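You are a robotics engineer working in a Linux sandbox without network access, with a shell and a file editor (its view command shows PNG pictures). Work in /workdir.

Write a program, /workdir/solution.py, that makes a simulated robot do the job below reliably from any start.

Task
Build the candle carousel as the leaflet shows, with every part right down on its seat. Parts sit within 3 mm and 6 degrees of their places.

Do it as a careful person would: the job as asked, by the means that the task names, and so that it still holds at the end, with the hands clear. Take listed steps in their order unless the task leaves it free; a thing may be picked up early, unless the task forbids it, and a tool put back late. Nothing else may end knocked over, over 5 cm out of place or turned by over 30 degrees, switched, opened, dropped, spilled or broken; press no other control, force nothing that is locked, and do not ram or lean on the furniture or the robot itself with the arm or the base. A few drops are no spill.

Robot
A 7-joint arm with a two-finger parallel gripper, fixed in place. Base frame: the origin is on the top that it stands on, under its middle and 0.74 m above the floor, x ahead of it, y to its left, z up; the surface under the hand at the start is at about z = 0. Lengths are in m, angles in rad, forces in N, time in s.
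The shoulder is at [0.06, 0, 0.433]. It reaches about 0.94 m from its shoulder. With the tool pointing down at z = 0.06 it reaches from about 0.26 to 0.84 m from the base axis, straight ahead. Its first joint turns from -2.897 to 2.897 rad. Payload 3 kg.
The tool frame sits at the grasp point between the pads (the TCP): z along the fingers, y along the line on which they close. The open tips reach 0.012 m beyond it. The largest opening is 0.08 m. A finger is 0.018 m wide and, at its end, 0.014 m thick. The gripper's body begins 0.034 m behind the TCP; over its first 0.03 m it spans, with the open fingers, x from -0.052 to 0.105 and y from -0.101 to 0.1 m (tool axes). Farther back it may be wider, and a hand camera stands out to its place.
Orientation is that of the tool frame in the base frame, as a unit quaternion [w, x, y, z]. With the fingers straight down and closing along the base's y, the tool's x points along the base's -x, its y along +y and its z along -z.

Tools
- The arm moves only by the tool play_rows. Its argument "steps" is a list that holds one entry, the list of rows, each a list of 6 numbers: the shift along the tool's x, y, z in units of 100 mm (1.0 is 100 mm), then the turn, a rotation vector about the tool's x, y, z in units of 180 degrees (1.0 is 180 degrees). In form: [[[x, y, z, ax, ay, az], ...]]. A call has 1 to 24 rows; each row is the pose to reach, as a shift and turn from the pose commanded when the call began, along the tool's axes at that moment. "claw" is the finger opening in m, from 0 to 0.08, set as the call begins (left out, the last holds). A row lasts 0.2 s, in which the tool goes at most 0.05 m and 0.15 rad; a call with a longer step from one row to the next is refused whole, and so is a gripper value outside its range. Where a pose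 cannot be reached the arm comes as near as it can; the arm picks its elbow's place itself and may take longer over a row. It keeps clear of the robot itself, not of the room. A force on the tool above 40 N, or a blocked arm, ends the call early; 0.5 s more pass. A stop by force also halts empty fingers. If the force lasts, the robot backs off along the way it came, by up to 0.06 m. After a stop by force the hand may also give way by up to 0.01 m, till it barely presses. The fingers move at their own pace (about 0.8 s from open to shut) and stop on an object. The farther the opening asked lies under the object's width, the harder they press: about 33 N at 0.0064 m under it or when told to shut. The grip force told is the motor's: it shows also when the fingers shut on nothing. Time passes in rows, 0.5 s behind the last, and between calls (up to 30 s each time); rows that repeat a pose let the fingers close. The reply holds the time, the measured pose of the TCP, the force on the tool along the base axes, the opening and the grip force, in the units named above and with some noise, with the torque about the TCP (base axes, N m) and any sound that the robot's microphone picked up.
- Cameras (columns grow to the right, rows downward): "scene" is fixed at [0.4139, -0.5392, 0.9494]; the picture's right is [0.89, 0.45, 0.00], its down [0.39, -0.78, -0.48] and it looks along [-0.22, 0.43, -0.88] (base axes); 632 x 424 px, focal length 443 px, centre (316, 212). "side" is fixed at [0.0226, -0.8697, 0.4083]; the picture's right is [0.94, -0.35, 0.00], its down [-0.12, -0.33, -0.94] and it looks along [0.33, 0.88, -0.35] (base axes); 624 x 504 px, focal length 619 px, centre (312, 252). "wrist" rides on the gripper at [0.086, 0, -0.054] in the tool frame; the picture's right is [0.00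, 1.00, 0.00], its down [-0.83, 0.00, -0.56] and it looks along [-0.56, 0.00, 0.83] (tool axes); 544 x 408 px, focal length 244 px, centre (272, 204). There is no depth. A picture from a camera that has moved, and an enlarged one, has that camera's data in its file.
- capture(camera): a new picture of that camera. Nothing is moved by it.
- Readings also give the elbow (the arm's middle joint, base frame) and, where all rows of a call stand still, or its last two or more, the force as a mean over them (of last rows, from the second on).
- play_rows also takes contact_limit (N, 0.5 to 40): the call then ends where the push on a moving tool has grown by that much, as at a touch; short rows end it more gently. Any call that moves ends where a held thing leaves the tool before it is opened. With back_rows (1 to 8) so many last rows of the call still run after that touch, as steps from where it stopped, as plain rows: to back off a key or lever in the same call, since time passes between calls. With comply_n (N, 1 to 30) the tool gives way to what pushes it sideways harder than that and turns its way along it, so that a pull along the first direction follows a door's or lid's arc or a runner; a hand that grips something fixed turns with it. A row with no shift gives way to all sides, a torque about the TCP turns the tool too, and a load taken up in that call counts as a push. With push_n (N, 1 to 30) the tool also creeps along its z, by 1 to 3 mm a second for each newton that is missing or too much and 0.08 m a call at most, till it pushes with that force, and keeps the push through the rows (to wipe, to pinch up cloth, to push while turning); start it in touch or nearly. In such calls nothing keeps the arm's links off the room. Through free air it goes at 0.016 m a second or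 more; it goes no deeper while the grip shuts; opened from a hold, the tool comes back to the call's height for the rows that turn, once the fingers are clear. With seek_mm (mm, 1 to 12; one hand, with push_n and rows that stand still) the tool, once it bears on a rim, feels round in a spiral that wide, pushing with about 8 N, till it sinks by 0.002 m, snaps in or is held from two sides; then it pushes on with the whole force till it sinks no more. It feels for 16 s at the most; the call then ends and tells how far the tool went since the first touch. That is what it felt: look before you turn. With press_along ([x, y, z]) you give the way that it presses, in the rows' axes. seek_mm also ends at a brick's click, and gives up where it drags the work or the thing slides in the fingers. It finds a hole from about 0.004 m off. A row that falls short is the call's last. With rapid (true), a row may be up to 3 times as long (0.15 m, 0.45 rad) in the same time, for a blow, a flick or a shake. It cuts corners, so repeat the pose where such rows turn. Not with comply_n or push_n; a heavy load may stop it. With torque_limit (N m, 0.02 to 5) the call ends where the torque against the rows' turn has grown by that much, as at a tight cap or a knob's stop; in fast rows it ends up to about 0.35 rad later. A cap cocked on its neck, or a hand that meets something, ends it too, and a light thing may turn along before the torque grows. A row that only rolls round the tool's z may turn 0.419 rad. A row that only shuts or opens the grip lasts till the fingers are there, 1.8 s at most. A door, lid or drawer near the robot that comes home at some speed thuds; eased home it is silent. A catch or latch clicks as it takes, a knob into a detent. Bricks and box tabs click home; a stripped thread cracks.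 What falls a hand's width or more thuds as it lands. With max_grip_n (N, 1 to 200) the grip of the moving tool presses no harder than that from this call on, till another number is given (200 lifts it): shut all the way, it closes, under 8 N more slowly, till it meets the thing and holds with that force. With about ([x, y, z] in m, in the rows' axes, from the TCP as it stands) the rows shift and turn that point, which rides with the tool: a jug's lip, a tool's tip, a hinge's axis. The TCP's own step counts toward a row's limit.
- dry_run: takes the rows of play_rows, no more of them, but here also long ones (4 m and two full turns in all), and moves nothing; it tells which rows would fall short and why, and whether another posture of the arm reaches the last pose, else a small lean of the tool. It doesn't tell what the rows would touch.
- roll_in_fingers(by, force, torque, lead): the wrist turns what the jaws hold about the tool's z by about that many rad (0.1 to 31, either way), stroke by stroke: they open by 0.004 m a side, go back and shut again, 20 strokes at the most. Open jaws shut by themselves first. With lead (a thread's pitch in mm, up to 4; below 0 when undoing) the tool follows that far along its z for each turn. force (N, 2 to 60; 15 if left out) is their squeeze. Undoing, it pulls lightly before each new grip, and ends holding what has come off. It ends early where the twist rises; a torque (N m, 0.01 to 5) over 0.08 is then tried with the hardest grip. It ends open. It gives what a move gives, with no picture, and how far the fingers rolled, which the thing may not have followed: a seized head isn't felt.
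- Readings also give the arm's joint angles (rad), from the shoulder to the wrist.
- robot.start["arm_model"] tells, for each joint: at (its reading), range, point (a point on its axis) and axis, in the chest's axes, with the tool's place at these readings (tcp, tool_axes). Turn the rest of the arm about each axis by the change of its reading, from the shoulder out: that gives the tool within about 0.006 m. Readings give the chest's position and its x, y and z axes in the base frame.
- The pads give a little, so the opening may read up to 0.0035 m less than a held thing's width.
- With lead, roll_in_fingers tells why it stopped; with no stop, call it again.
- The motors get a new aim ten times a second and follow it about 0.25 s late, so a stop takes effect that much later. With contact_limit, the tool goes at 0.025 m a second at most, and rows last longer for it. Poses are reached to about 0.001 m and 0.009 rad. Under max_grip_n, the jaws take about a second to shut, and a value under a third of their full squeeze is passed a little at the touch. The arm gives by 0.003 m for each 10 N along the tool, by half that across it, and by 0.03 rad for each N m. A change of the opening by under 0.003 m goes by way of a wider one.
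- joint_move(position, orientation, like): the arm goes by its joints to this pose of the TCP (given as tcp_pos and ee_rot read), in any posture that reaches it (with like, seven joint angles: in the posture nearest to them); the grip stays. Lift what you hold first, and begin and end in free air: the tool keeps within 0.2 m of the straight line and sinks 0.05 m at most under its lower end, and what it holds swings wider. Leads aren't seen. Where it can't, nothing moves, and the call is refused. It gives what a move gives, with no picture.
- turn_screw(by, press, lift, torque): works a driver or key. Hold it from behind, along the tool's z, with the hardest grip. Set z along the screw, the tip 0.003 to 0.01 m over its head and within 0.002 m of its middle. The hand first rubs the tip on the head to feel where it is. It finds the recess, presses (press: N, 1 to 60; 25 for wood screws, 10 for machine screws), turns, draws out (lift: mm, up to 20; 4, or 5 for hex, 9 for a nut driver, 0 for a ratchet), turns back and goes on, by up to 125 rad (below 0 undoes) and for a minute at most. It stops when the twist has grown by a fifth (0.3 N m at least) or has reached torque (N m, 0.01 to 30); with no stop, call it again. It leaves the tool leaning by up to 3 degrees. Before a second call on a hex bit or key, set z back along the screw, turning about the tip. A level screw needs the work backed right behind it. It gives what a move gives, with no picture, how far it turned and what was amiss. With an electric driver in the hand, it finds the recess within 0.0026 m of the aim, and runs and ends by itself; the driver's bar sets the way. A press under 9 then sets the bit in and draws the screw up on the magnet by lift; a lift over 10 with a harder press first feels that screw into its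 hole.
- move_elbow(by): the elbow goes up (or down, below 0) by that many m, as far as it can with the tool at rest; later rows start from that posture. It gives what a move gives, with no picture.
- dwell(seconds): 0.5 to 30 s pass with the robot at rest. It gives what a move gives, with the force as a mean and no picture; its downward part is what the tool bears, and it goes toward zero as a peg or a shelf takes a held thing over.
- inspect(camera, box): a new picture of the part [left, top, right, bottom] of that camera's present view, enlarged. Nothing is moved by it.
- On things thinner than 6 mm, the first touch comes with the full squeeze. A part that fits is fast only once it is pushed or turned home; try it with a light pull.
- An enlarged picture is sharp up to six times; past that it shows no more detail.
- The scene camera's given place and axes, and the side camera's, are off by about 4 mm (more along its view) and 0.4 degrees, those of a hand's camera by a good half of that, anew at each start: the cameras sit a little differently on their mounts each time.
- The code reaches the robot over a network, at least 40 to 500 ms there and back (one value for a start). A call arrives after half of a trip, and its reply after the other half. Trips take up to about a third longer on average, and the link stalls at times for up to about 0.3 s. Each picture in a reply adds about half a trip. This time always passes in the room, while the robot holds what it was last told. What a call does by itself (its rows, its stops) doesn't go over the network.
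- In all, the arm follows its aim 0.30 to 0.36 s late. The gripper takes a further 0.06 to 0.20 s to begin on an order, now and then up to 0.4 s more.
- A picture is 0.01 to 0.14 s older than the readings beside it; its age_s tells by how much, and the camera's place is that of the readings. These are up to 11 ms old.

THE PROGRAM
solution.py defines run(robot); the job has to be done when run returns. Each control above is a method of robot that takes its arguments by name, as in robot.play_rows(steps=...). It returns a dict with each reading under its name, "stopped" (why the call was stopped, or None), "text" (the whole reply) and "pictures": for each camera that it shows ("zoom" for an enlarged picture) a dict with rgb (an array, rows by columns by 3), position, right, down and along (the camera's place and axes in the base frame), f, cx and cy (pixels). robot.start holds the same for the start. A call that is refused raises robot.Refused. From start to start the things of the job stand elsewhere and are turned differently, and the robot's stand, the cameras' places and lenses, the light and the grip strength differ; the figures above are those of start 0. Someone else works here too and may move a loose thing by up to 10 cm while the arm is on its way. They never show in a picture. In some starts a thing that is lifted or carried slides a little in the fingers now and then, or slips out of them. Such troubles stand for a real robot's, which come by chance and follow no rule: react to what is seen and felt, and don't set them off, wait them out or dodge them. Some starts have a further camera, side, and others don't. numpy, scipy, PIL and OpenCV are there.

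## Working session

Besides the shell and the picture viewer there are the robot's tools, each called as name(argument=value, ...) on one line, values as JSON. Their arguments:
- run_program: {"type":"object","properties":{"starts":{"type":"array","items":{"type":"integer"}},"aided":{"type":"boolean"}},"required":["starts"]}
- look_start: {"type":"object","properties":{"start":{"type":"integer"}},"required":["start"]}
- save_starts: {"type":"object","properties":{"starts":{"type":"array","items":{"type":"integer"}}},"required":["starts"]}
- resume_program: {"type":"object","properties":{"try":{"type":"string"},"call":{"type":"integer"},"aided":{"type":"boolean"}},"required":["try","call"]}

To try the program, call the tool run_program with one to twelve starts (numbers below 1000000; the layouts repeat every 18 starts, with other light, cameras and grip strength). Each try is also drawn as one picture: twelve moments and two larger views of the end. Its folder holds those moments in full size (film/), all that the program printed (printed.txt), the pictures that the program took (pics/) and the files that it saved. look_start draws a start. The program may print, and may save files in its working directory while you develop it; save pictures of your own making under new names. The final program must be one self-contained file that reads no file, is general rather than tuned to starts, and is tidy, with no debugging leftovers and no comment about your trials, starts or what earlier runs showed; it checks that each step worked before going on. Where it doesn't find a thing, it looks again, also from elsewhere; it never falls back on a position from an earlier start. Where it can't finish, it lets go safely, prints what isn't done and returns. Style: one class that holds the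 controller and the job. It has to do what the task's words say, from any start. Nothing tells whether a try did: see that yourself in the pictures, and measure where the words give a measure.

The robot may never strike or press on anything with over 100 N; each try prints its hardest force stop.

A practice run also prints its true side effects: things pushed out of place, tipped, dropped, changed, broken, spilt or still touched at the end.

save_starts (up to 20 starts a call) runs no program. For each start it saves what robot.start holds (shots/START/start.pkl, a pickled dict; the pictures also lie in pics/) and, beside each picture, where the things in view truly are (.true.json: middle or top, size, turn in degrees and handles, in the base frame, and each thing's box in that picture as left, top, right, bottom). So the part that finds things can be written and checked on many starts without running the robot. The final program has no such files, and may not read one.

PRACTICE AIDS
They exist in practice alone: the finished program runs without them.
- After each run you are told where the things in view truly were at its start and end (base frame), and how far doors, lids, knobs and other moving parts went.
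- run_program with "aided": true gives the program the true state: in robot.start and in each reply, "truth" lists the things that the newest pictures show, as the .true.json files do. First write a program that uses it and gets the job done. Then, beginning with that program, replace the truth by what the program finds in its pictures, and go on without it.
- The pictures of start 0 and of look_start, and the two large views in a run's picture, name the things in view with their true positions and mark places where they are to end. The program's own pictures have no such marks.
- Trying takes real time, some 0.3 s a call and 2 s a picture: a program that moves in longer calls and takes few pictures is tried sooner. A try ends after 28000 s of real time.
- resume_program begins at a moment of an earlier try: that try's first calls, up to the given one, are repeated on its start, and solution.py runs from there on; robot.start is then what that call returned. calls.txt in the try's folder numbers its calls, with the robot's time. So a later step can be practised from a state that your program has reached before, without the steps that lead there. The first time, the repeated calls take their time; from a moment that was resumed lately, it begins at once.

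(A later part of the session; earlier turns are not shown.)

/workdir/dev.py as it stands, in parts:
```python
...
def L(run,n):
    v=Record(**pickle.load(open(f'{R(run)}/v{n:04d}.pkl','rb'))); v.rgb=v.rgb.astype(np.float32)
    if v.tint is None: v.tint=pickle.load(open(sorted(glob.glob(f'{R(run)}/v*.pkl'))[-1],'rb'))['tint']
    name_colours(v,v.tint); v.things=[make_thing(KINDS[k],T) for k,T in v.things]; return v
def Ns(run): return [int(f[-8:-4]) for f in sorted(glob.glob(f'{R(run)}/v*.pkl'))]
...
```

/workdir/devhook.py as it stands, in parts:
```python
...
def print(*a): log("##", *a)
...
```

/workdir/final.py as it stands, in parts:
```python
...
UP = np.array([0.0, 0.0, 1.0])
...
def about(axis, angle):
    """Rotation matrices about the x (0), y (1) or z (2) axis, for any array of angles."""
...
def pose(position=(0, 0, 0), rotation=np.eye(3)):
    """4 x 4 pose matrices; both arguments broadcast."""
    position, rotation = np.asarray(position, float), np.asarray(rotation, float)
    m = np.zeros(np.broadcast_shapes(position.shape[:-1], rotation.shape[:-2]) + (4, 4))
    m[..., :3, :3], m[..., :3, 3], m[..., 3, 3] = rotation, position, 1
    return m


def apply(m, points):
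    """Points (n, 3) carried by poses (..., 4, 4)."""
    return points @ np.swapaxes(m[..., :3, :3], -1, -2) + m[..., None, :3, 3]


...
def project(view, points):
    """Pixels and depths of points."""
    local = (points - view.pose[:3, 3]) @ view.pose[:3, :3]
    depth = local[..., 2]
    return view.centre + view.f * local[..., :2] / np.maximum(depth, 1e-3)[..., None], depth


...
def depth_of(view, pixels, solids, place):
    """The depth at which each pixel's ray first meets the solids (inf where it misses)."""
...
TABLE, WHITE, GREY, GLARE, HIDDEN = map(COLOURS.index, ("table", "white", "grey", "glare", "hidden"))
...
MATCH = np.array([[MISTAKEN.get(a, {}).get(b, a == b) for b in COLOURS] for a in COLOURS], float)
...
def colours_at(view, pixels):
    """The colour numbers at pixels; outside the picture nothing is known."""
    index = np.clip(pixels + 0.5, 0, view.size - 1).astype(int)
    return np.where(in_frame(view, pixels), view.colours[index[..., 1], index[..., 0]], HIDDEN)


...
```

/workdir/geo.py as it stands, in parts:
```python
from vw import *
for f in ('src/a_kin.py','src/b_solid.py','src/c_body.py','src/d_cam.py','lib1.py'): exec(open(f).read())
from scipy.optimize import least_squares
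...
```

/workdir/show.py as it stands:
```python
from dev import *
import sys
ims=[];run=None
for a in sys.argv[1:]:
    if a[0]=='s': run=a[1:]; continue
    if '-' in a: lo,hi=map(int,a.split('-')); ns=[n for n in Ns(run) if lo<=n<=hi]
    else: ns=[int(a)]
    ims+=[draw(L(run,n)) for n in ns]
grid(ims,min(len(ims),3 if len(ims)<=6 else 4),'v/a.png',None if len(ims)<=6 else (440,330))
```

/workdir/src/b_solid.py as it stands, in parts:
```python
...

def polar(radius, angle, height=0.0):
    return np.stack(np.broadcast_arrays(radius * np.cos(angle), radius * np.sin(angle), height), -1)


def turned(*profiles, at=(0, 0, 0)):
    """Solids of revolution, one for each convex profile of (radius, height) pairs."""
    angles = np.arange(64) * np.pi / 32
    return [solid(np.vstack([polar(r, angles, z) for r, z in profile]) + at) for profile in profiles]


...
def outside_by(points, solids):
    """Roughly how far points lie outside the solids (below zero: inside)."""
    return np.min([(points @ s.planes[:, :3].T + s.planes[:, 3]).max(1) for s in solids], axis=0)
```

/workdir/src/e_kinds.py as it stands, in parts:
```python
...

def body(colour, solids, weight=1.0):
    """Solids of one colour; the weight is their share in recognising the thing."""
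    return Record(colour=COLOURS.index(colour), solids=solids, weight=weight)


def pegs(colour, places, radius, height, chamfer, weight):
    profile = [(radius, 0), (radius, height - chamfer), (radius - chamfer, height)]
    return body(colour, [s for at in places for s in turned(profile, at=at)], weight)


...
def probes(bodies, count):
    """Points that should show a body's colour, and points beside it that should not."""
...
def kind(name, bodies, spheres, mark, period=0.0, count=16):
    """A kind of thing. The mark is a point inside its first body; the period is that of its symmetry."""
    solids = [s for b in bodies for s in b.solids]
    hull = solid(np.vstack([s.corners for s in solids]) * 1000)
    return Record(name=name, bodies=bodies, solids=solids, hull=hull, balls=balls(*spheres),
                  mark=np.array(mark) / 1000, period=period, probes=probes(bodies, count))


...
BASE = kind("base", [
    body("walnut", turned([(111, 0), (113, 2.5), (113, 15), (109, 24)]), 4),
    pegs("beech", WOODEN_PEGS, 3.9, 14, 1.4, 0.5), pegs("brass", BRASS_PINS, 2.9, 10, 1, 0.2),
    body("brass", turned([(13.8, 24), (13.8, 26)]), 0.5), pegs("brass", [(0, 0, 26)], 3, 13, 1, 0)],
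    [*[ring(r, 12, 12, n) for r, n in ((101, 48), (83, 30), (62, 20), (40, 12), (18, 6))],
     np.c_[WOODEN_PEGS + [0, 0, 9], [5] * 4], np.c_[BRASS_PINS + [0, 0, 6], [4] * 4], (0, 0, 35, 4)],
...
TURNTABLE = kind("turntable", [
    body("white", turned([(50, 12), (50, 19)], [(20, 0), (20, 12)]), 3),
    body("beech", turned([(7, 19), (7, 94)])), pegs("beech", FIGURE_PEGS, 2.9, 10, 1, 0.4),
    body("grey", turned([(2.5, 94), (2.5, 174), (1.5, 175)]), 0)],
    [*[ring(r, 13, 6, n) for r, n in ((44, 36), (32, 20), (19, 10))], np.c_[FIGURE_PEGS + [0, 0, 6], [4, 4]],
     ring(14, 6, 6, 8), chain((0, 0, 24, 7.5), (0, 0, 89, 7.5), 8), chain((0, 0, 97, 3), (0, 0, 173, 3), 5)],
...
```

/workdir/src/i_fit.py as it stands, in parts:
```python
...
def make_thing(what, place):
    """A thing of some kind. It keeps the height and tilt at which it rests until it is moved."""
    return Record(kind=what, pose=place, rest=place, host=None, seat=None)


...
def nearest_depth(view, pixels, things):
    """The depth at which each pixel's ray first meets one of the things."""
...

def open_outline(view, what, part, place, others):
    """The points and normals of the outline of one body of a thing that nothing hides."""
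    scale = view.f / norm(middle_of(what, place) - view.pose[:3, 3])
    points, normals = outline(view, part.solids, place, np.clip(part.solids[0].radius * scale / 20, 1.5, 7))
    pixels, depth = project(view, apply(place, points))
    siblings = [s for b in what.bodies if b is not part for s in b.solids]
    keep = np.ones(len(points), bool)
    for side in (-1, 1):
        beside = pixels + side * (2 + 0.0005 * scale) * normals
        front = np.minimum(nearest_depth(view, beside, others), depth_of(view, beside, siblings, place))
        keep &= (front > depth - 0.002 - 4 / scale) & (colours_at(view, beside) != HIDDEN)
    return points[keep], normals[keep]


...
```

View /workdir/start0/pics/000_scene.png

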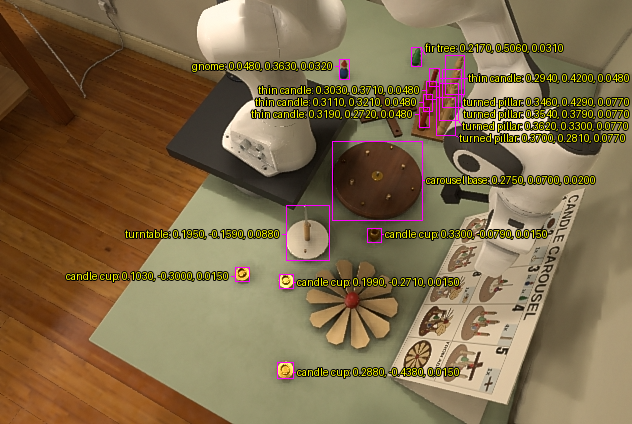

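```bash
cd /workdir && ls runs; cat runs/013_start0/log.txt | cut -c1-220; cat vw.py; ls runs/013_start0 | head -30; du -sh runs; df -h . | tail -1
```

```text
002_start17
003_start0
004_start0
005_start0
006_start17
007_start0
008_start18
008_start19
008_start20
008_start21
008_start22
008_start23
009_start19
009_start35
010_start19
011_start19
012_start24
012_start25
012_start26
012_start27
012_start28
012_start29
012_start30
012_start31
012_start32
012_start33
012_start34
012_start35
013_start0
   31 see base  0.87/3397 d(-0.2 0.9 -0.5) z-0.5 doubt(0.0 0.0 0.1) err(1.2 -0.8 -1.0) dyaw -0.2
camera (0.6 0.0 -0.4) (1.3 0.3 -4.2)
   31 see base  0.88/1862 d(0.1 -0.1 -0.0) z0.5 doubt(0.1 0.1 0.1) err(1.1 -0.6 -0.0) dyaw 0.0
   31 see rack  0.78/1339 d(-3.2 0.6 1.7) z1.7 doubt(0.1 0.1 0.3) 
   31 see fan wheel  0.98/4947 d(0.3 2.6 -1.3) z-1.3 doubt(0.1 0.1 0.2) 
   31 see turntable  0.82/1103 d(0.1 -1.7 -1.1) z-1.1 doubt(0.1 0.1 0.3) err(1.4 -0.5 -1.6) dyaw -69.8
   31 see top cross  0.96/1203 d(1.8 -0.6 0.6) z0.6 doubt(0.1 0.2 0.3) 
   31 see gnome  0.92/321 d(-4.1 0.1 0.1) z0.1 doubt(0.2 0.2 0.4) err(0.0 0.0 0.1)
   31 see fir tree  0.99/335 d(-1.4 -1.1 1.7) z1.7 doubt(0.1 0.3 0.4) err(0.6 -0.2 1.7)
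   31 see candle cup  0.83/263 d(3.6 0.8 0.3) z0.3 doubt(0.2 0.3 0.4) err(1.6 -2.2 0.3)
   31 see candle cup  0.85/340 d(2.3 -1.2 -0.2) z-0.2 doubt(0.2 0.2 0.4) err(1.3 -0.2 -0.2)
   31 see candle cup  0.82/159 d(-0.1 2.5 0.9) z0.9 doubt(0.3 0.2 0.6) err(1.9 -0.5 0.9)
   31 see candle cup  0.86/289 d(1.9 4.2 0.7) z0.7 doubt(0.2 0.2 0.5) err(1.9 -0.8 0.7)
## site [0.356 0.089 0.   ] 0.8288462972554116 1.233562875154177 3
31 t=50 REACH base at (276.0 69.5 0.5) cost 0.1 lean 40 yaw -135 out(0.0 0.0 60.0) q[ 0.3  0.4 -0.   2.7 -0.4  0.8 -0. ]
   35 see base  0.97/846 d(0.1 0.1 0.1) z0.6 doubt(0.1 0.0 0.1) err(1.1 -0.4 0.1) dyaw 0.0
   37 see base  0.96/468 d(-0.5 -0.1 -0.0) z0.6 doubt(0.1 0.1 0.2) err(0.6 -0.6 0.1) dyaw 0.0
   42 see base FAIL 0.14/392 d(-0.6 -0.3 0.1) z0.5 doubt(0.2 0.2 0.5) err(10.3 0.4 -0.0) dyaw -10.5
   42 see base FAIL 0.07/402 d(-0.1 -5.1 0.3) z0.3 doubt(0.2 0.2 0.5) err(7.4 8.9 -0.5) dyaw 21.3
   42 see base FAIL 0.06/402 d(-1.1 -1.9 0.3) z0.3 doubt(0.3 0.3 0.8) err(-12.6 -8.2 -0.5) dyaw -37.7
   42 see base FAIL 0.03/406 d(-0.1 0.8 0.3) z0.3 doubt(0.8 0.6 0.7) err(-12.6 -42.5 -0.5) dyaw -24.3
42 t=75 REACH turntable at (196.4 -159.7 -1.1) cost 0.0 lean 48 yaw 128 out(0.0 0.0 58.0) q[-0.8  0.  -0.1  2.7  0.   1.2  0. ]
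   46 see turntable  0.99/220 d(0.6 0.3 0.0) z-1.0 doubt(0.0 0.0 0.3) err(1.8 -0.4 -1.5) dyaw -69.6
   48 see turntable  0.98/98 d(-0.5 -0.4 0.1) z-1.0 doubt(0.1 0.1 0.7) err(1.4 -0.7 -1.5) dyaw -62.3
   50 see turntable  1.00/80 d(-0.3 -0.3 0.1) z-0.9 doubt(0.3 0.3 0.4) err(1.1 -1.1 -1.4) dyaw -63.2
51 PLACE turntable gap 4.0 holdy -0.4 cost 0.0 lean 48 yaw -140 out(0.0 0.0 63.0) q[ 0.5  0.1 -0.1  2.5 -0.2  1.4 -0.1]
   54 hold 1.00/108 d(0.5 -0.2 -2.3) rot(-0.9 -2.9 -0.1) doubt(1.2 1.0 1.5) err(1.7 0.2 -0.4) dyaw -61.6
   54 see base FAIL 0.22/366 d(1.9 0.6 0.1) z0.6 doubt(0.3 0.2 0.5) err(10.3 0.4 -0.0) dyaw -10.5
   54 see base FAIL 0.14/348 d(5.7 5.4 -0.4) z-0.4 doubt(0.3 0.3 0.6) err(-34.0 -55.3 -0.5) dyaw 42.5
   54 see base FAIL 0.16/399 d(-1.4 -0.7 -0.4) z-0.4 doubt(0.2 0.1 0.7) err(-56.8 -12.5 -0.5) dyaw 2.3
   54 see base FAIL 0.05/390 d(3.9 -0.4 0.4) z0.4 doubt(0.4 0.4 0.8) err(-81.1 -2.5 -0.5) dyaw 7.1
## host not seen
   57 hold 1.00/106 d(-0.1 0.0 -0.1) rot(0.5 0.3 0.9) doubt(1.2 1.0 1.5) err(1.1 0.1 -0.4) dyaw -61.1
   57 see base FAIL 0.36/318 d(-2.7 -0.1 -1.0) z-0.6 doubt(0.2 0.2 0.6) err(10.3 0.4 -0.0) dyaw -10.5
   57 see base FAIL 0.04/403 d(-1.2 6.3 -0.1) z-0.1 doubt(0.3 0.4 0.8) err(-26.8 -53.9 -0.5) dyaw -39.2
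   57 see base FAIL 0.18/408 d(-0.0 -1.4 1.6) z1.6 doubt(0.1 0.1 0.3) err(-62.6 -15.3 -0.5) dyaw -0.6
   57 see base FAIL 0.08/380 d(0.3 -3.0 0.4) z0.4 doubt(0.2 0.3 0.7) err(-44.0 -72.5 -0.5) dyaw -29.9
## host not seen
   !! 58 play_rows stopped in row 5: the force on the tool changed by as much as was asked; the commanded pose now lies on the row's line, as far along as the tool got []
##    short 10.8 [0.2, 0.4, 0.0]
   61 hold 1.00/107 d(0.1 0.0 -0.0) rot(0.4 -0.5 1.3) doubt(1.2 1.0 1.5) err(1.0 0.0 -0.4) dyaw -60.6
   61 see base FAIL 0.36/322 d(-2.4 0.0 -0.9) z-0.4 doubt(0.2 0.2 0.5) err(10.3 0.4 -0.0) dyaw -10.5
   61 see base FAIL 0.14/413 d(3.4 3.4 -0.0) z-0.0 doubt(0.2 0.2 0.6) err(-16.8 -65.3 -0.5) dyaw -28.4
   61 see base FAIL 0.19/414 d(-5.2 0.7 4.8) z4.8 doubt(0.1 0.1 0.4) err(-58.3 -16.8 -0.5) dyaw 1.6
   61 see base FAIL 0.06/431 d(0.6 2.2 0.0) z0.0 doubt(0.2 0.4 0.8) err(7.4 -69.6 -0.5) dyaw -12.2
## host not seen
   !! 62 play_rows stopped in row 5: the force on the tool changed by as much as was asked; the commanded pose now lies on the row's line, as far along as the tool got []
##    short 11.0 [0.1, -0.2, 0.6]
   65 hold 1.00/108 d(-0.0 0.1 -0.0) rot(0.7 0.1 -2.7) doubt(1.2 1.0 1.5) err(0.8 -0.2 -0.5) dyaw -60.8
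   65 see base FAIL 0.36/327 d(-2.4 -0.2 -1.0) z-0.5 doubt(0.2 0.2 0.6) err(10.3 0.4 -0.0) dyaw -10.5
   65 see base FAIL 0.05/414 d(-2.8 3.7 -0.2) z-0.2 doubt(0.4 0.4 0.8) err(-26.8 -55.3 -0.5) dyaw -37.7
   65 see base FAIL 0.19/406 d(-4.6 0.9 4.3) z4.3 doubt(0.1 0.1 0.4) err(-58.3 -16.8 -0.5) dyaw 1.6
   65 see base FAIL 0.05/447 d(-1.0 2.5 0.1) z0.1 doubt(0.2 0.4 0.8) err(8.9 -71.0 -0.5) dyaw -11.5
## host not seen
   !! 66 play_rows stopped in row 5: the force on the tool changed by as much as was asked; the commanded pose now lies on the row's line, as far along as the tool got []
##    short 10.9 [0.4, 0.2, 0.8]
   69 hold 1.00/106 d(0.0 0.0 0.0) rot(0.6 -0.5 0.0) doubt(1.3 1.0 1.5) err(1.2 -0.2 -0.6) dyaw -61.2
   69 see base FAIL 0.37/319 d(-2.6 -0.3 -1.2) z-0.7 doubt(0.2 0.2 0.6) err(10.3 0.4 -0.0) dyaw -10.5
   69 see base FAIL 0.07/389 d(0.3 6.2 -0.1) z-0.1 doubt(0.3 0.3 0.6) err(-26.8 -53.9 -0.5) dyaw -38.4
   69 see base FAIL 0.16/398 d(-1.4 -0.4 2.5) z2.5 doubt(0.1 0.1 0.6) err(-61.1 -15.3 -0.5) dyaw 0.1
   69 see base FAIL 0.07/290 d(0.3 -2.0 0.3) z0.3 doubt(0.3 0.4 0.8) err(-92.6 -28.2 -0.5) dyaw 18.5
## host not seen
   !! 70 play_rows stopped in row 5: the force on the tool changed by as much as was asked; the commanded pose now lies on the row's line, as far along as the tool got []
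##    short 10.9 [0.1, 0.4, 1.9]
   after err(-35.5 -13.2 -0.0) tilt 24 dyaw -61.5 []
73 t=112 REACH gnome at (47.9 363.1 0.1) cost 1.9 lean 55 yaw -30 out(0.0 0.0 58.0) q[ 1.8  0.7  0.1  2.2 -0.7  1.2 -0.1]
   77 see gnome  1.00/393 d(0.2 -0.3 -0.4) z-0.3 doubt(0.0 0.0 0.3) err(0.2 -0.2 -0.3)
   79 see gnome  0.91/165 d(0.4 0.1 0.0) z-0.3 doubt(0.1 0.1 0.4) err(0.5 -0.1 -0.3)
   81 see gnome  1.00/178 d(0.1 -0.1 0.3) z-0.0 doubt(0.0 0.0 0.2) err(0.7 -0.2 -0.0)
82 PLACE gnome gap 25.7 holdy -0.8 cost 1.5 lean 55 yaw -43 out(-15.3 14.1 54.9) q[ 0.4  0.4  0.5  2.8 -1.6  1.2  0. ]
   87 hold 0.66/218 d(-0.5 0.5 4.5) rot(8.1 2.8 19.9) doubt(0.3 0.4 0.3) err(0.0 -0.6 4.8)
   87 see turntable FAIL 0.14/182 d(-0.5 0.9 -0.0) z26.5 doubt(0.7 0.6 0.9) err(-35.5 -13.2 -0.0) tilt 24 dyaw -61.5
## host not seen
   !! 88 play_rows stopped in row 5: the force on the tool changed by as much as was asked; the commanded pose now lies on the row's line, as far along as the tool got []
   90 hold 0.93/256 d(0.7 -0.4 -4.3) rot(-1.8 -9.1 4.4) doubt(0.2 0.1 0.1) err(0.6 -0.5 0.4)
   90 see turntable FAIL 0.18/82 d(1.8 0.1 -0.1) z26.4 doubt(0.3 0.4 0.7) err(-18.5 -36.2 -1.0) tilt 26 dyaw -60.5
## host not seen
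   !! 91 play_rows stopped in row 6: the force on the tool changed by as much as was asked; the commanded pose now lies on the row's line, as far along as the tool got []
##    short 5.8 [-0.5, 0.9, -0.6]
   94 hold 0.88/236 d(0.2 -1.1 -0.1) rot(-55.5 -31.8 -1.0) doubt(0.2 0.2 0.2) err(0.9 -0.8 0.4) tilt 4
   94 see turntable FAIL 0.23/98 d(4.0 5.9 0.3) z26.8 doubt(0.3 0.3 0.7) err(-11.5 -42.2 -0.0) tilt 26 dyaw -66.5
## host not seen
   !! 95 play_rows stopped in row 7: the force on the tool changed by as much as was asked; the commanded pose now lies on the row's line, as far along as the tool got []
##    short 5.5 [-0.2, 0.8, 1.2]
   98 hold 0.98/222 d(0.5 0.3 0.6) rot(6.4 -12.3 -5.1) doubt(0.2 0.1 0.2) err(0.6 -0.9 0.2)
   98 see turntable FAIL 0.13/79 d(1.8 1.6 -0.0) z26.5 doubt(0.4 0.4 0.9) err(-12.5 -42.2 -1.0) tilt 24 dyaw -70.5
## host not seen
   !! 99 play_rows stopped in row 8: the force on the tool changed by as much as was asked; the commanded pose now lies on the row's line, as far along as the tool got []
##    short 5.3 [-0.7, 0.4, 0.8]
   102 hold 0.99/219 d(0.0 -0.1 -0.1) rot(-0.7 -2.3 -5.1) doubt(0.2 0.1 0.2) err(0.8 -0.2 0.7) tilt 1
   102 see turntable FAIL 0.05/73 d(1.8 -1.3 0.0) z26.5 doubt(1.0 0.7 0.9) err(-13.5 -44.2 -0.0) tilt 23 dyaw -75.5
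## host not seen
   !! 103 play_rows stopped in row 9: the force on the tool changed by as much as was asked; the commanded pose now lies on the row's line, as far along as the tool got []
##    short -3.4 [-0.5, -0.3, 0.9]
   after err(1.1 -7.1 3.4) tilt 10 [[0.039, 0.108]]
106 t=151 REACH fir tree at (217.6 505.9 1.7) cost 0.8 lean -35 yaw 135 out(0.0 0.0 58.0) q[ 0.9  0.9  0.6  1.9 -1.   1.2 -3.4]
   112 see fir tree  0.99/452 d(-0.1 -0.8 -1.5) z0.3 doubt(0.2 0.2 0.2) err(0.4 -1.0 0.3)
   114 see fir tree  0.95/261 d(0.6 -0.7 0.6) z0.9 doubt(0.3 0.3 0.1) err(1.0 -1.6 0.9)
   116 see fir tree  0.95/188 d(-0.7 0.4 0.1) z1.0 doubt(0.2 0.2 0.1) err(0.3 -1.2 1.0)
117 PLACE fir tree gap 22.2 holdy -0.7 cost 0.2 lean -35 yaw -42 out(10.0 -9.1 57.9) q[ 0.1  0.3 -0.   2.6  0.6  0.8 -2.9]
   122 hold 0.99/367 d(-0.2 0.5 -0.1) rot(12.8 2.4 -1.2) doubt(0.2 0.1 0.2) err(0.5 0.3 1.2)
   122 see turntable FAIL 0.10/167 d(-0.1 0.9 0.0) z26.5 doubt(0.8 0.8 0.7) err(-7.5 -31.2 1.0) tilt 10 dyaw -77.5
## host not seen
   125 hold 1.00/364 d(-0.3 0.1 -0.0) rot(3.0 4.7 -1.2) doubt(0.2 0.1 0.2) err(0.7 0.4 0.4) tilt 1
   125 see turntable FAIL 0.19/171 d(-3.9 3.4 -0.2) z26.2 doubt(0.7 0.6 0.3) err(-7.5 -31.2 1.0) tilt 10 dyaw -77.5
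## host not seen
##    short -2.9 [0.1, -0.5, 1.9]
   after err(-55.2 68.4 54.5) tilt 133 []
129 t=184 REACH pillar at (371.4 280.5 14.0) cost 0.0 lean 40 yaw 145 out(0.0 0.0 60.0) q[0.5 0.4 0.  2.4 0.8 0.9 0.4]
   134 see rack  0.79/217 d(0.0 -0.1 -1.0) z0.7 doubt(0.2 0.2 0.5) 
   135 see pillar  0.99/253 d(0.0 -0.3 -0.1) z12.7 doubt(0.1 0.1 0.5) err(1.3 -1.0 0.2)
   137 see pillar  1.00/213 d(-0.1 0.3 0.2) z12.9 doubt(0.2 0.2 0.5) err(1.2 -0.8 0.4)
   139 see pillar  0.74/89 d(-0.1 -0.8 -0.4) z12.4 doubt(0.3 0.2 0.7) err(0.9 -0.8 -0.1) tilt 1
140 PLACE pillar gap 15.8 holdy -0.6 cost 0.0 lean 40 yaw -162 out(0.0 0.0 64.0) q[ 0.3  0.4  0.   2.3 -0.   1.2 -0. ]
   144 hold 0.93/152 d(-0.6 0.5 1.0) rot(6.9 0.5 -0.6) doubt(1.0 0.1 0.5) err(1.0 -1.0 1.7)
   144 see base FAIL 0.10/269 d(-0.5 0.2 -0.5) z-0.0 doubt(0.4 0.4 0.6) err(10.3 0.4 -0.0) dyaw -10.5
   144 see base FAIL 0.10/282 d(-3.3 0.4 -0.1) z-0.1 doubt(0.4 0.7 0.9) err(-44.0 -58.2 -0.5) dyaw -39.0
   144 see base FAIL 0.14/281 d(-1.3 4.1 0.2) z0.2 doubt(0.2 0.2 0.6) err(-21.1 -25.3 -0.5) dyaw -32.9
   144 see base FAIL 0.08/264 d(4.1 0.2 0.0) z0.0 doubt(0.6 0.6 0.8) err(-65.4 -19.6 -0.5) dyaw 7.1
## host not seen
   !! 145 play_rows stopped in row 4: the force on the tool changed by as much as was asked; the commanded pose now lies on the row's line, as far along as the tool got []
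   147 hold 0.97/154 d(-0.0 -0.4 1.1) rot(-3.5 -5.0 -0.6) doubt(0.8 0.1 0.4) err(0.0 -1.1 2.2)
   147 see base FAIL 0.16/361 d(2.9 1.3 -0.2) z0.2 doubt(0.2 0.3 0.5) err(10.3 0.4 -0.0) dyaw -10.5
   147 see base FAIL 0.09/318 d(8.3 -1.3 0.1) z0.1 doubt(0.3 0.5 0.8) err(-44.0 -36.8 -0.5) dyaw 5.7
   147 see base FAIL 0.09/326 d(-0.3 1.6 -0.2) z-0.2 doubt(0.4 0.4 0.6) err(-12.6 -59.6 -0.5) dyaw -7.6
   147 see base FAIL 0.06/302 d(-0.4 0.2 0.2) z0.2 doubt(0.8 0.8 0.8) err(-41.1 -62.5 -0.5) dyaw -44.0
## host not seen
   !! 148 play_rows stopped in row 10: the force on the tool changed by as much as was asked; the commanded pose now lies on the row's line, as far along as the tool got []
##    short 0.4 [0.4, 0.0, 0.6]
   after err(0.4 -0.3 0.8) [[0.023, 0.152]]
151 t=215 REACH pillar at (363.1 329.6 12.7) cost 0.0 lean 40 yaw 144 out(0.0 0.0 60.0) q[0.6 0.4 0.  2.3 0.9 0.9 0.5]
   155 see rack  0.82/203 d(0.0 -0.4 0.2) z1.0 doubt(0.2 0.2 0.5) 
   156 see pillar  0.98/255 d(0.1 0.1 -0.2) z12.8 doubt(0.1 0.1 0.5) err(1.0 -0.8 0.3)
   158 see pillar  0.97/201 d(0.0 0.1 0.4) z13.2 doubt(0.2 0.2 0.5) err(1.1 -0.7 0.7)
   160 see pillar  0.57/89 d(-0.2 -0.6 -1.7) z11.4 doubt(0.3 0.2 0.7) err(1.7 -0.3 -1.1) tilt 1
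161 PLACE pillar gap 15.8 holdy -0.2 cost 0.0 lean 40 yaw -117 out(0.0 0.0 64.0) q[ 0.6  0.3  0.   2.5 -0.3  1.1 -0.2]
   165 hold 0.92/139 d(-0.2 0.0 2.0) rot(2.4 8.9 2.6) doubt(1.0 0.1 0.4) err(1.2 -0.7 1.0) tilt 1
   165 see base FAIL 0.18/194 d(-0.1 2.3 0.0) z0.5 doubt(0.4 0.3 0.7) err(10.3 0.4 -0.0) dyaw -10.5
   165 see base FAIL 0.11/247 d(-6.6 -1.7 -0.2) z-0.2 doubt(0.6 0.7 0.8) err(-36.8 -61.0 -0.5) dyaw 43.8
   165 see base FAIL 0.06/285 d(3.2 1.5 -0.1) z-0.1 doubt(0.4 0.3 0.9) err(-41.1 -19.6 -0.5) dyaw -3.3
   165 see base FAIL 0.10/259 d(2.5 -1.3 -0.1) z-0.1 doubt(0.5 0.6 0.7) err(-15.4 -71.0 -0.5) dyaw -36.3
## host not seen
   168 hold 1.00/137 d(0.0 -0.0 0.6) rot(3.4 -2.3 0.0) doubt(0.9 0.1 0.4) err(1.4 -1.2 2.0)
   168 see base FAIL 0.26/266 d(-4.3 0.2 0.4) z0.9 doubt(0.2 0.2 0.4) err(10.3 0.4 -0.0) dyaw -10.5
   168 see base FAIL 0.08/317 d(-4.6 3.3 -0.2) z-0.2 doubt(0.4 0.3 0.6) err(-42.6 -22.5 -0.5) dyaw -9.8
   168 see base FAIL 0.07/303 d(2.5 2.5 -0.3) z-0.3 doubt(0.5 0.3 0.6) err(-38.3 -48.2 -0.5) dyaw 17.0
   168 see base FAIL 0.13/274 d(0.6 1.4 -0.1) z-0.1 doubt(0.6 0.5 0.8) err(-9.7 -69.6 -0.5) dyaw -16.5
## host not seen
   !! 169 play_rows stopped in row 6: the force on the tool changed by as much as was asked; the commanded pose now lies on the row's line, as far along as the tool got []
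##    short 9.6 [0.6, 0.8, 1.3]
   172 hold 1.00/136 d(0.1 -0.0 0.4) rot(1.6 -1.8 0.1) doubt(0.8 0.1 0.4) err(1.3 -0.5 1.9) tilt 1
   172 see base FAIL 0.45/257 d(-8.4 -1.8 -0.7) z-0.2 doubt(0.2 0.2 0.2) err(10.3 0.4 -0.0) dyaw -10.5
   172 see base FAIL 0.07/326 d(-1.7 1.7 0.7) z0.7 doubt(0.3 0.3 0.5) err(-41.1 -19.6 -0.5) dyaw -7.6
   172 see base FAIL 0.09/194 d(9.2 -7.5 0.2) z0.2 doubt(0.7 0.3 0.8) err(-5.4 -66.8 -0.5) dyaw 26.9
   172 see base FAIL 0.08/212 d(-1.4 5.1 -0.1) z-0.1 doubt(0.5 0.2 0.8) err(-35.4 -51.0 -0.5) dyaw 19.9
## host not seen
   !! 173 play_rows stopped in row 7: the force on the tool changed by as much as was asked; the commanded pose now lies on the row's line, as far along as the tool got []
##    short 10.0 [0.4, 1.4, 0.6]
   176 hold 1.00/138 d(0.0 -0.3 0.0) rot(-3.8 0.1 1.8) doubt(0.8 0.1 0.4) err(1.2 -0.5 2.6) tilt 1
   176 see base FAIL 0.41/256 d(-8.6 -1.8 -0.9) z-0.4 doubt(0.3 0.1 0.2) err(10.3 0.4 -0.0) dyaw -10.5
   176 see base FAIL 0.16/295 d(2.2 2.6 -0.2) z-0.2 doubt(0.2 0.2 0.5) err(-41.1 -19.6 -0.5) dyaw -7.6
   176 see base FAIL 0.05/202 d(1.7 -1.1 0.1) z0.1 doubt(0.5 0.4 0.9) err(-5.4 -66.8 -0.5) dyaw 27.8
   176 see base FAIL 0.06/227 d(-0.1 4.4 -0.1) z-0.1 doubt(1.3 0.3 0.8) err(-35.4 -51.0 -0.5) dyaw 19.9
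## host not seen
   !! 177 play_rows stopped in row 6: the force on the tool changed by as much as was asked; the commanded pose now lies on the row's line, as far along as the tool got []
##    short 9.5 [0.3, -0.5, 1.3]
   180 hold 1.00/138 d(0.0 -0.1 0.1) rot(-0.4 -0.4 0.5) doubt(0.8 0.1 0.4) err(0.4 -0.7 2.2) tilt 1
   180 see base FAIL 0.23/274 d(-7.0 -1.0 -0.4) z0.1 doubt(0.4 0.2 0.4) err(10.3 0.4 -0.0) dyaw -10.5
   180 see base FAIL 0.13/224 d(-2.5 -0.5 -0.4) z-0.4 doubt(0.4 0.2 0.5) err(-34.0 -38.2 -0.5) dyaw 19.2
   180 see base FAIL 0.22/168 d(-1.6 -3.8 -0.1) z-0.1 doubt(0.7 0.5 0.9) err(-24.0 -68.2 -0.5) dyaw 19.9
   180 see base FAIL 0.11/333 d(-0.5 0.7 -0.0) z-0.0 doubt(0.3 0.2 0.6) err(-82.6 -22.5 -0.5) dyaw 11.4
## host not seen
   !! 181 play_rows stopped in row 6: the force on the tool changed by as much as was asked; the commanded pose now lies on the row's line, as far along as the tool got []
##    short 9.4 [-0.4, -0.5, 1.2]
   after err(-70.5 64.6 0.7) []
184 t=253 REACH pillar at (354.9 378.5 12.9) cost 0.0 lean 40 yaw 144 out(0.0 0.0 60.0) q[0.7 0.5 0.1 2.3 0.9 0.9 0.6]
   188 see rack  0.81/194 d(-0.2 0.1 -0.1) z0.8 doubt(0.2 0.2 0.5) 
   189 see pillar  0.95/253 d(0.3 0.2 -0.2) z12.6 doubt(0.1 0.1 0.6) err(0.9 -0.3 0.1)
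   191 see pillar  0.99/179 d(-0.3 -0.1 0.6) z13.2 doubt(0.2 0.2 0.5) err(0.6 -0.4 0.7)
   193 see pillar  0.99/78 d(0.3 -0.1 -0.3) z12.9 doubt(0.2 0.2 0.6) err(0.8 -0.7 0.4)
194 PLACE pillar gap 15.8 holdy -0.6 cost 0.4 lean 40 yaw 78 out(0.0 0.0 64.0) q[-1.4  0.7  0.8  2.8 -2.5 -0.2 -2.7]
## the arm finds no free way
Traceback (most recent call last):
  File "solution.py", line 1501, in run
    try: Dev(spy).build()
         ~~~~~~~~~~~~~~^^
  File "solution.py", line 1434, in build
    self.transfer(min(loose, key=lambda t: apart(t.pose, self.one(BASE).pose)), seat)
    ~~~~~~~~~~~~~^^^^^^^^^^^^^^^^^^^^^^^^^^^^^^^^^^^^^^^^^^^^^^^^^^^^^^^^^^^^^^^^^^^^
  File "solution.py", line 1321, in transfer
    self.place(seat, chosen[1][0])
    ~~~~~~~~~~^^^^^^^^^^^^^^^^^^^^
  File "solution.py", line 1496, in place
    log("%d PLACE %s gap %.1f holdy %.1f %s" % (s.robot.n, seat.kind.name, s.gap * 1e3, s.hold[1, 3] * 1e3, s.st(st))); t = s.held; r = super().place(seat, st)
                                                                                                                                        ~~~~~~~~~~~~~^^^^^^^^^^
  File "solution.py", line 1285, in place
    self.travel(stroke.q)
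    ~~~~~~~~~~~^^^^^^^^^^
  File "solution.py", line 1062, in travel
    raise RuntimeError("the arm finds no free way")
RuntimeError: the arm finds no free way

import pickle,numpy as np,cv2
def P(run,n): return list(pickle.load(open(f'runs/{run}/{n}.pkl','rb'))['pictures'].values())[0]
def grid(ims,cols,out,size=None):
    if size: ims=[cv2.resize(i,size,interpolation=cv2.INTER_AREA) for i in ims]
    H=max(i.shape[0] for i in ims);W=max(i.shape[1] for i in ims)
    rows=(len(ims)+cols-1)//cols
    o=np.zeros((rows*H,cols*W,3),np.uint8)
    for k,i in enumerate(ims): o[k//cols*H:k//cols*H+i.shape[0],k%cols*W:k%cols*W+i.shape[1]]=i
    cv2.imwrite(out,o[...,::-1])
def proj(pic,X):
    d=np.asarray(X)-pic['position']; z=d@pic['along']
    return np.stack([pic['cx']+pic['f']*(d@pic['right'])/z,pic['cy']+pic['f']*(d@pic['down'])/z],-1)
def ortho(pic,z=0,x0=-0.3,x1=0.9,y0=-0.8,y1=1.1,s=0.004,g=0.1):
    X,Y=np.meshgrid(np.arange(x1,x0,-s),np.arange(y1,y0,-s),indexing='ij')
    W=np.stack([X,Y,X*0+z],-1)
    uv=proj(pic,W).astype(np.float32)-0.5
    uv[(W-pic['position'])@pic['along']<0]=-5
    im=cv2.remap(pic['rgb'],uv[...,0],uv[...,1],cv2.INTER_LINEAR)
    o=im.copy()
    for x in np.arange(np.ceil(x0/g)*g,x1,g):
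        r=int(round((x1-x)/s)); cv2.line(o,(0,r),(9999,r),(255,255,0),1); cv2.putText(im,f'{x:.2f}',(0,r),0,0.35,(255,255,255))
    for y in np.arange(np.ceil(y0/g)*g,y1,g):
        r=int(round((y1-y)/s)); cv2.line(o,(r,0),(r,9999),(255,255,0),1); cv2.putText(im,f'{y:.2f}'.replace('0.','.'),(r,10),0,0.3,(255,255,255))
    return cv2.addWeighted(im,0.8,o,0.2,0)
def S(i): return pickle.load(open(f'shots/{i}/start.pkl','rb'))
def back(pic,uv,z):
    uv=np.asarray(uv,float)
    d=pic['along']+(uv[...,:1]-pic['cx'])/pic['f']*pic['right']+(uv[...,1:]-pic['cy'])/pic['f']*pic['down']
    return pic['position']+d*((z-pic['position'][2])/d[...,2:])
def elev(pic,P0,w,z0,z1,s,g=0.005):
    P0=np.array(P0,float); d=P0-pic['position']; e=np.array([d[1],-d[0],0]); e/=np.linalg.norm(e)
    A,Z=np.meshgrid(np.arange(-w,w,s),np.arange(z1,z0,-s))
    W=P0+A[...,None]*e+Z[...,None]*[0,0,1]
    uv=proj(pic,W).astype(np.float32)-0.5
    im=cv2.remap(pic['rgb'],uv[...,0],uv[...,1],cv2.INTER_CUBIC); o=im.copy()
    for z in np.arange(np.ceil(z0/g)*g,z1,g):
        r=int(round((z1-z)/s)); cv2.line(o,(0,r),(9999,r),(255,255,255),1); cv2.putText(im,f'{z*1000:.0f}',(0,r+4),0,0.4,(255,255,255))
    for a in np.arange(np.ceil(-w/g)*g,w,g):
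        r=int(round((a+w)/s)); cv2.line(o,(r,0),(r,9999),(255,255,255),1); cv2.putText(im,f'{a*1000:.0f}',(r-6,10),0,0.35,(255,255,255))
    return cv2.addWeighted(im,0.75,o,0.25,0)
calls.txt
film
film.png
log.txt
pics
printed.txt
solution.py
v0003.pkl
v0005.pkl
v0007.pkl
v0009.pkl
v0011.pkl
v0013.pkl
v0015.pkl
v0017.pkl
v0019.pkl
v0021.pkl
v0023.pkl
v0025.pkl
v0027.pkl
v0029.pkl
v0031.pkl
v0034.pkl
v0035.pkl
v0037.pkl
v0042.pkl
v0045.pkl
v0046.pkl
v0048.pkl
v0050.pkl
649M	runs
/dev/vda        252G  2.1G   80G   3% /
```

```bash
cd /workdir && python show.py s0 42 45 46 53 54 57 86 87 139 143 144 147
```

```text
(no output)
```

View /workdir/v/a.png

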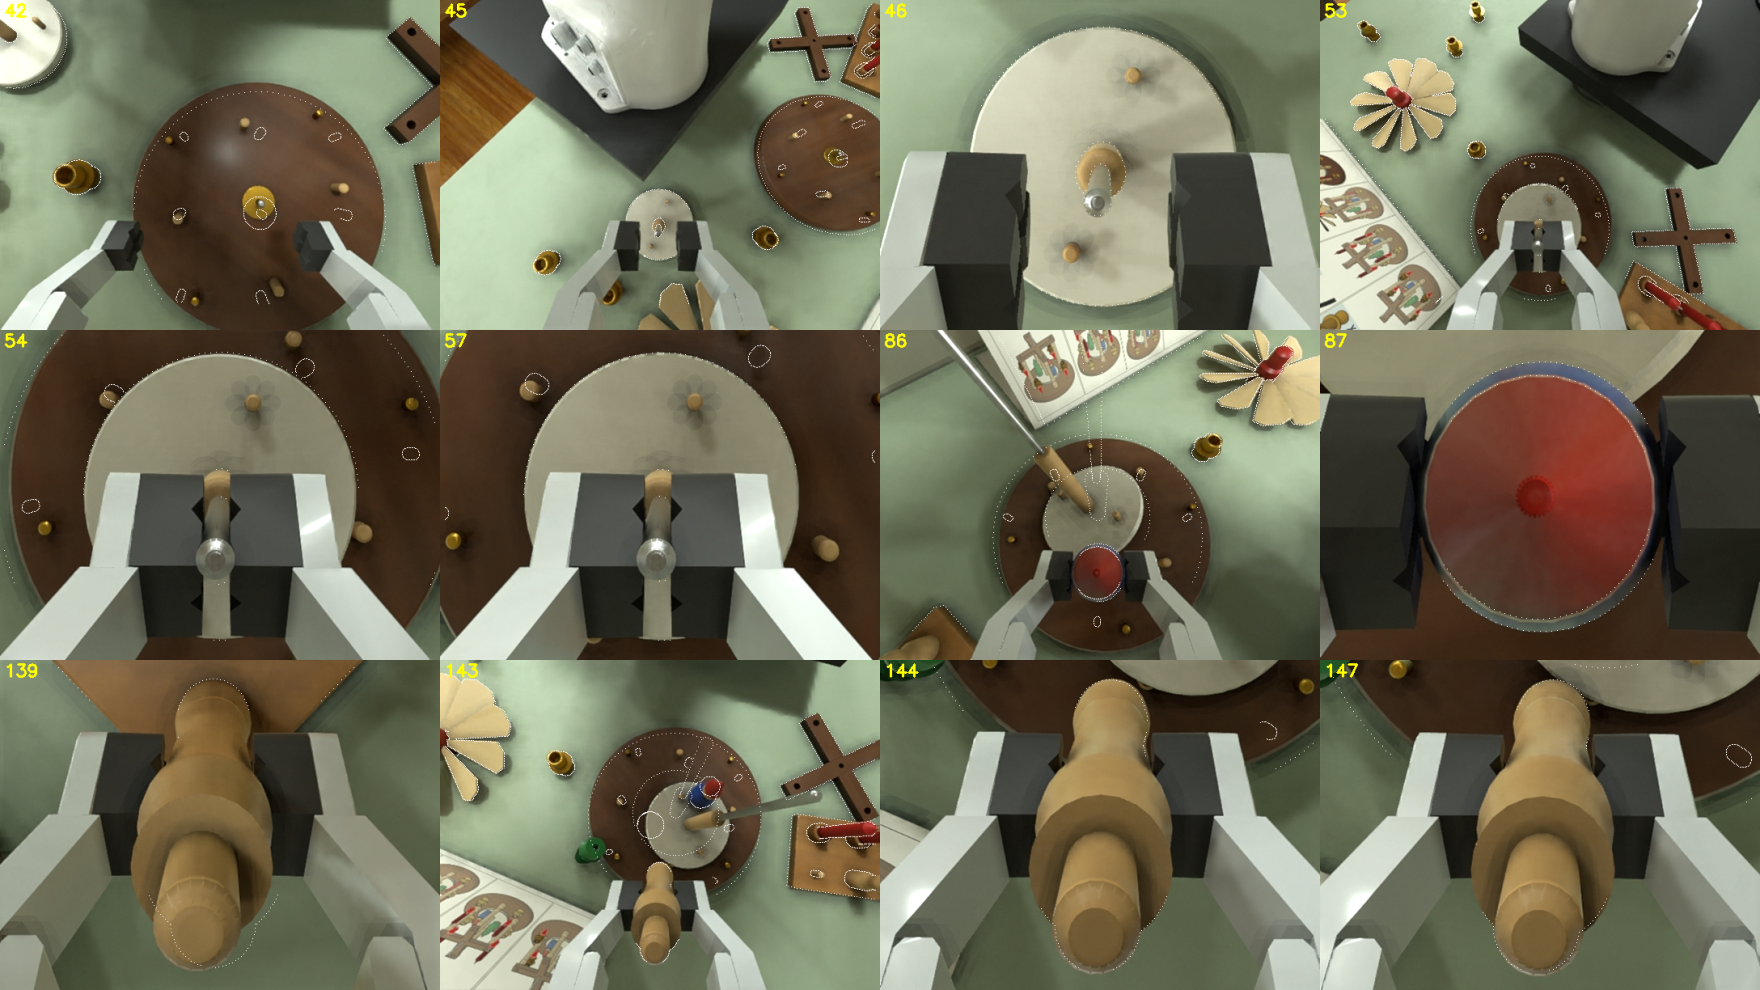

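```bash
cd /workdir && python - <<'EOF'
import re
p='src/i_fit.py'; s=open(p).read()
s=s.replace('''    return Record(kind=what, pose=place, rest=place, host=None, seat=None)
''','''    return Record(kind=what, pose=place, rest=place, host=None, seat=None, lost=False)


def loaded(thing, riders):
    """The kind of a thing, enlarged by the things that sit on it."""
    added, rows = [], [thing.kind.probes]
    for rider in riders:
        local = np.linalg.inv(thing.pose) @ rider.pose
        added += [Record(colour=b.colour, solids=[carried_solid(local, s) for s in b.solids])
                  for b in rider.kind.bodies]
        rows.append(np.c_[apply(local, rider.kind.probes[:, :3]), rider.kind.probes[:, 3:] * [1, 0.25]])
    covers = [s for b in added for s in b.solids]
    bare = [Record(colour=b.colour, solids=[s for s in b.solids if outside_by(s.middle[None], covers) > 0])
            for b in thing.kind.bodies]
    rows = np.vstack(rows) / [1, 1, 1, 1, 1 + 0.25 * len(riders)]
    return Record(**{**vars(thing.kind), "bodies": [b for b in bare + added if b.solids], "probes": rows})
''')
s=s.replace('''def open_outline(''','''def peg_turn(views, what, place, others):
    """The turn about its axis that brings a disc's pegs to where the views show them."""
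    angles = np.linspace(-0.5, 0.5, 181) * what.period
    places, evidence = place @ pose(rotation=about(2, angles)), np.zeros(len(angles))
    disc = [s for b in what.bodies if not b.pegs for s in b.solids]
    for view in views:
        for part in (b for b in what.bodies if b.pegs):
            tips = apply(places, np.array([s.middle + 0.002 * UP for s in part.solids]))
            pixels, depth = project(view, tips.reshape(-1, 3))
            front = np.minimum(nearest_depth(view, pixels, others), depth_of(view, pixels, disc, place))
            colours = colours_at(view, pixels)
            weight = (front > depth) * (colours < GLARE) * np.clip(view.f / depth / 1000, 0, 1) ** 2
            evidence += (weight * (MATCH[part.colour, colours] - 0.25)).reshape(len(angles), -1).sum(1)
    evidence = np.convolve(np.pad(evidence, 2, "wrap"), np.ones(5) / 5, "valid")
    return angles[(evidence - 0.5 * np.minimum(abs(angles) / 0.01, 1)).argmax()]


def open_outline(''')
open(p,'w').write(s)

p='src/b_solid.py'; s=open(p).read()
s=s.replace('''def polar(''','''def carried_solid(place, s):
    return Record(corners=apply(place, s.corners), planes=s.planes @ np.linalg.inv(place),
                  middle=apply(place, s.middle[None])[0], radius=s.radius)


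def polar(''')
s=s.replace("for s in solids], axis=0)","for s in solids], axis=0, initial=np.inf)")
open(p,'w').write(s)

p='src/e_kinds.py'; s=open(p).read()
s=s.replace('''def body(colour, solids, weight=1.0):''','''def body(colour, solids, weight=1.0, are_pegs=False):''')
s=s.replace("solids=solids, weight=weight)","solids=solids, weight=weight, pegs=are_pegs)")
s=s.replace("for s in turned(profile, at=at)], weight)","for s in turned(profile, at=at)], weight, True)")
open(p,'w').write(s)
EOF
cat > t_peg.py <<'EOF'
from dev import *
for n in Ns(0):
    if n>70: break
    v=L(0,n)
    for what in (BASE,TURNTABLE):
        T=[x for x in v.truth if what.name in x['name']]
        if not T: continue
        x=T[0]; P=pose(np.array(x['centre'])-what.hull.middle+[0.001,-0.0005,0],about(2,np.radians(x['yaw'])+0.4))
        ths=v.things or L(0,34).things
        a=peg_turn([v],what,P,[t for t in ths if t.kind is not what])
        print(n,what.name,'%.1f'%np.degrees(a+0.4),end=' | ')
    print()
vs=[L(0,n) for n in Ns(0) if n<24]
for t in L(0,34).things:
    if t.kind in (BASE,TURNTABLE):
        t0=time.time(); print(t.kind.name,np.degrees(peg_turn(vs,t.kind,t.pose,[o for o in ths if o.kind is not t.kind])),time.time()-t0)
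EOF
python t_peg.py; cat t_find.py
```

```text
3 base -0.1 | 3 turntable 22.9 | 
5 base 0.4 | 5 turntable 22.9 | 
7 base 0.4 | 7 turntable 22.9 | 
9 base 0.4 | 9 turntable 22.9 | 
11 base 0.4 | 11 turntable 22.9 | 
13 base -0.1 | 13 turntable 22.9 | 
15 base -1.6 | 15 turntable 22.9 | 
17 base 22.9 | 17 turntable 22.9 | 
19 base 22.9 | 19 turntable 22.9 | 
21 base -2.1 | 21 turntable 22.9 | 
23 base 22.9 | 23 turntable 22.9 | 
25 base -0.1 | 25 turntable 0.9 | 
27 base -0.6 | 27 turntable 22.9 | 
29 base -0.6 | 29 turntable 22.9 | 
31 base -0.6 | 31 turntable 22.9 | 
34 base -1.1 | 34 turntable -3.1 | 
35 base -0.6 | 35 turntable 22.9 | 
37 base -0.6 | 37 turntable 22.9 | 
42 base -0.1 | 42 turntable -3.1 | 
45 base 0.9 | 45 turntable -0.1 | 
46 base 22.9 | 46 turntable -1.1 | 
48 base 0.9 | 48 turntable -1.1 | 
50 base 22.9 | 50 turntable -3.1 | 
53 base 1.4 | 53 turntable -2.1 | 
54 base 0.9 | 54 turntable -3.1 | 
56 base 0.9 | 56 turntable -4.1 | 
57 base 0.9 | 57 turntable -4.1 | 
60 base 0.9 | 60 turntable -3.1 | 
61 base 0.9 | 61 turntable -3.1 | 
64 base 1.4 | 64 turntable -4.1 | 
65 base 0.9 | 65 turntable -3.1 | 
68 base 0.9 | 68 turntable -3.1 | 
69 base 0.9 | 69 turntable -3.1 | 
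base 0.0 0.027646303176879883
turntable 69.00000000000001 0.005938053131103516
from dev import *
import sys
W={}
for i in range(18):
    t0=time.time(); vs,tr=sviews(i); area=table_extent(vs)
    ped=lambda p:~((p[:,0]<0.13)&(p[:,1]>-0.115)&(p[:,1]<0.2))
    L=search(vs,LEAFLET,area,ped); Lp=L[0].pose
    def ok(p):
        l=apply(np.linalg.inv(Lp),p); return ped(p)&~((l[:,0]>0)&(abs(l[:,1])<0.2))&np.all([norm(p-q[:3,3])>{'base':.11,'fan wheel':.09}.get(n,0) for n,q in W[i]['things']],0)
    s=f'{i} {(area*1000).round().astype(int).ravel()} L{L[0].score:.2f}/{L[1].score:.2f} {(Lp[:2,3]*1000).round()} {np.degrees(np.arctan2(Lp[1,0],Lp[0,0])):.0f} t{time.time()-t0:.1f}'
    W[i]=dict(area=area,things=[('leaflet',Lp)])
    for K,n in((BASE,1),(FULL_RACK,1),(TURNTABLE,1),(FAN,1),(CROSS,1),(GNOME,1),(TREE,1),(CUP,4)):
        F=search(vs,K,area,ok,n)+[Record(score=0,pose=np.eye(4))]*2; s+=f' {K.name.split()[-1][:3]} {F[n-1].score:.2f}/{F[n].score if len(F)>n else 0:.2f}'
        T=[t['centre'][:2] for t in tr if K.name in t['name']]
        if T: s+=' e%.0f'%(1000*max(norm(np.array(T)-f.pose[:2,3]).min() for f in F[:n]))
        W[i]['things']+=[(K.name,f.pose) for f in F[:n]]
    print(s.replace('0.','.'),f't{time.time()-t0:.1f}')
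pickle.dump(W,open('worlds.pkl','wb'))
```

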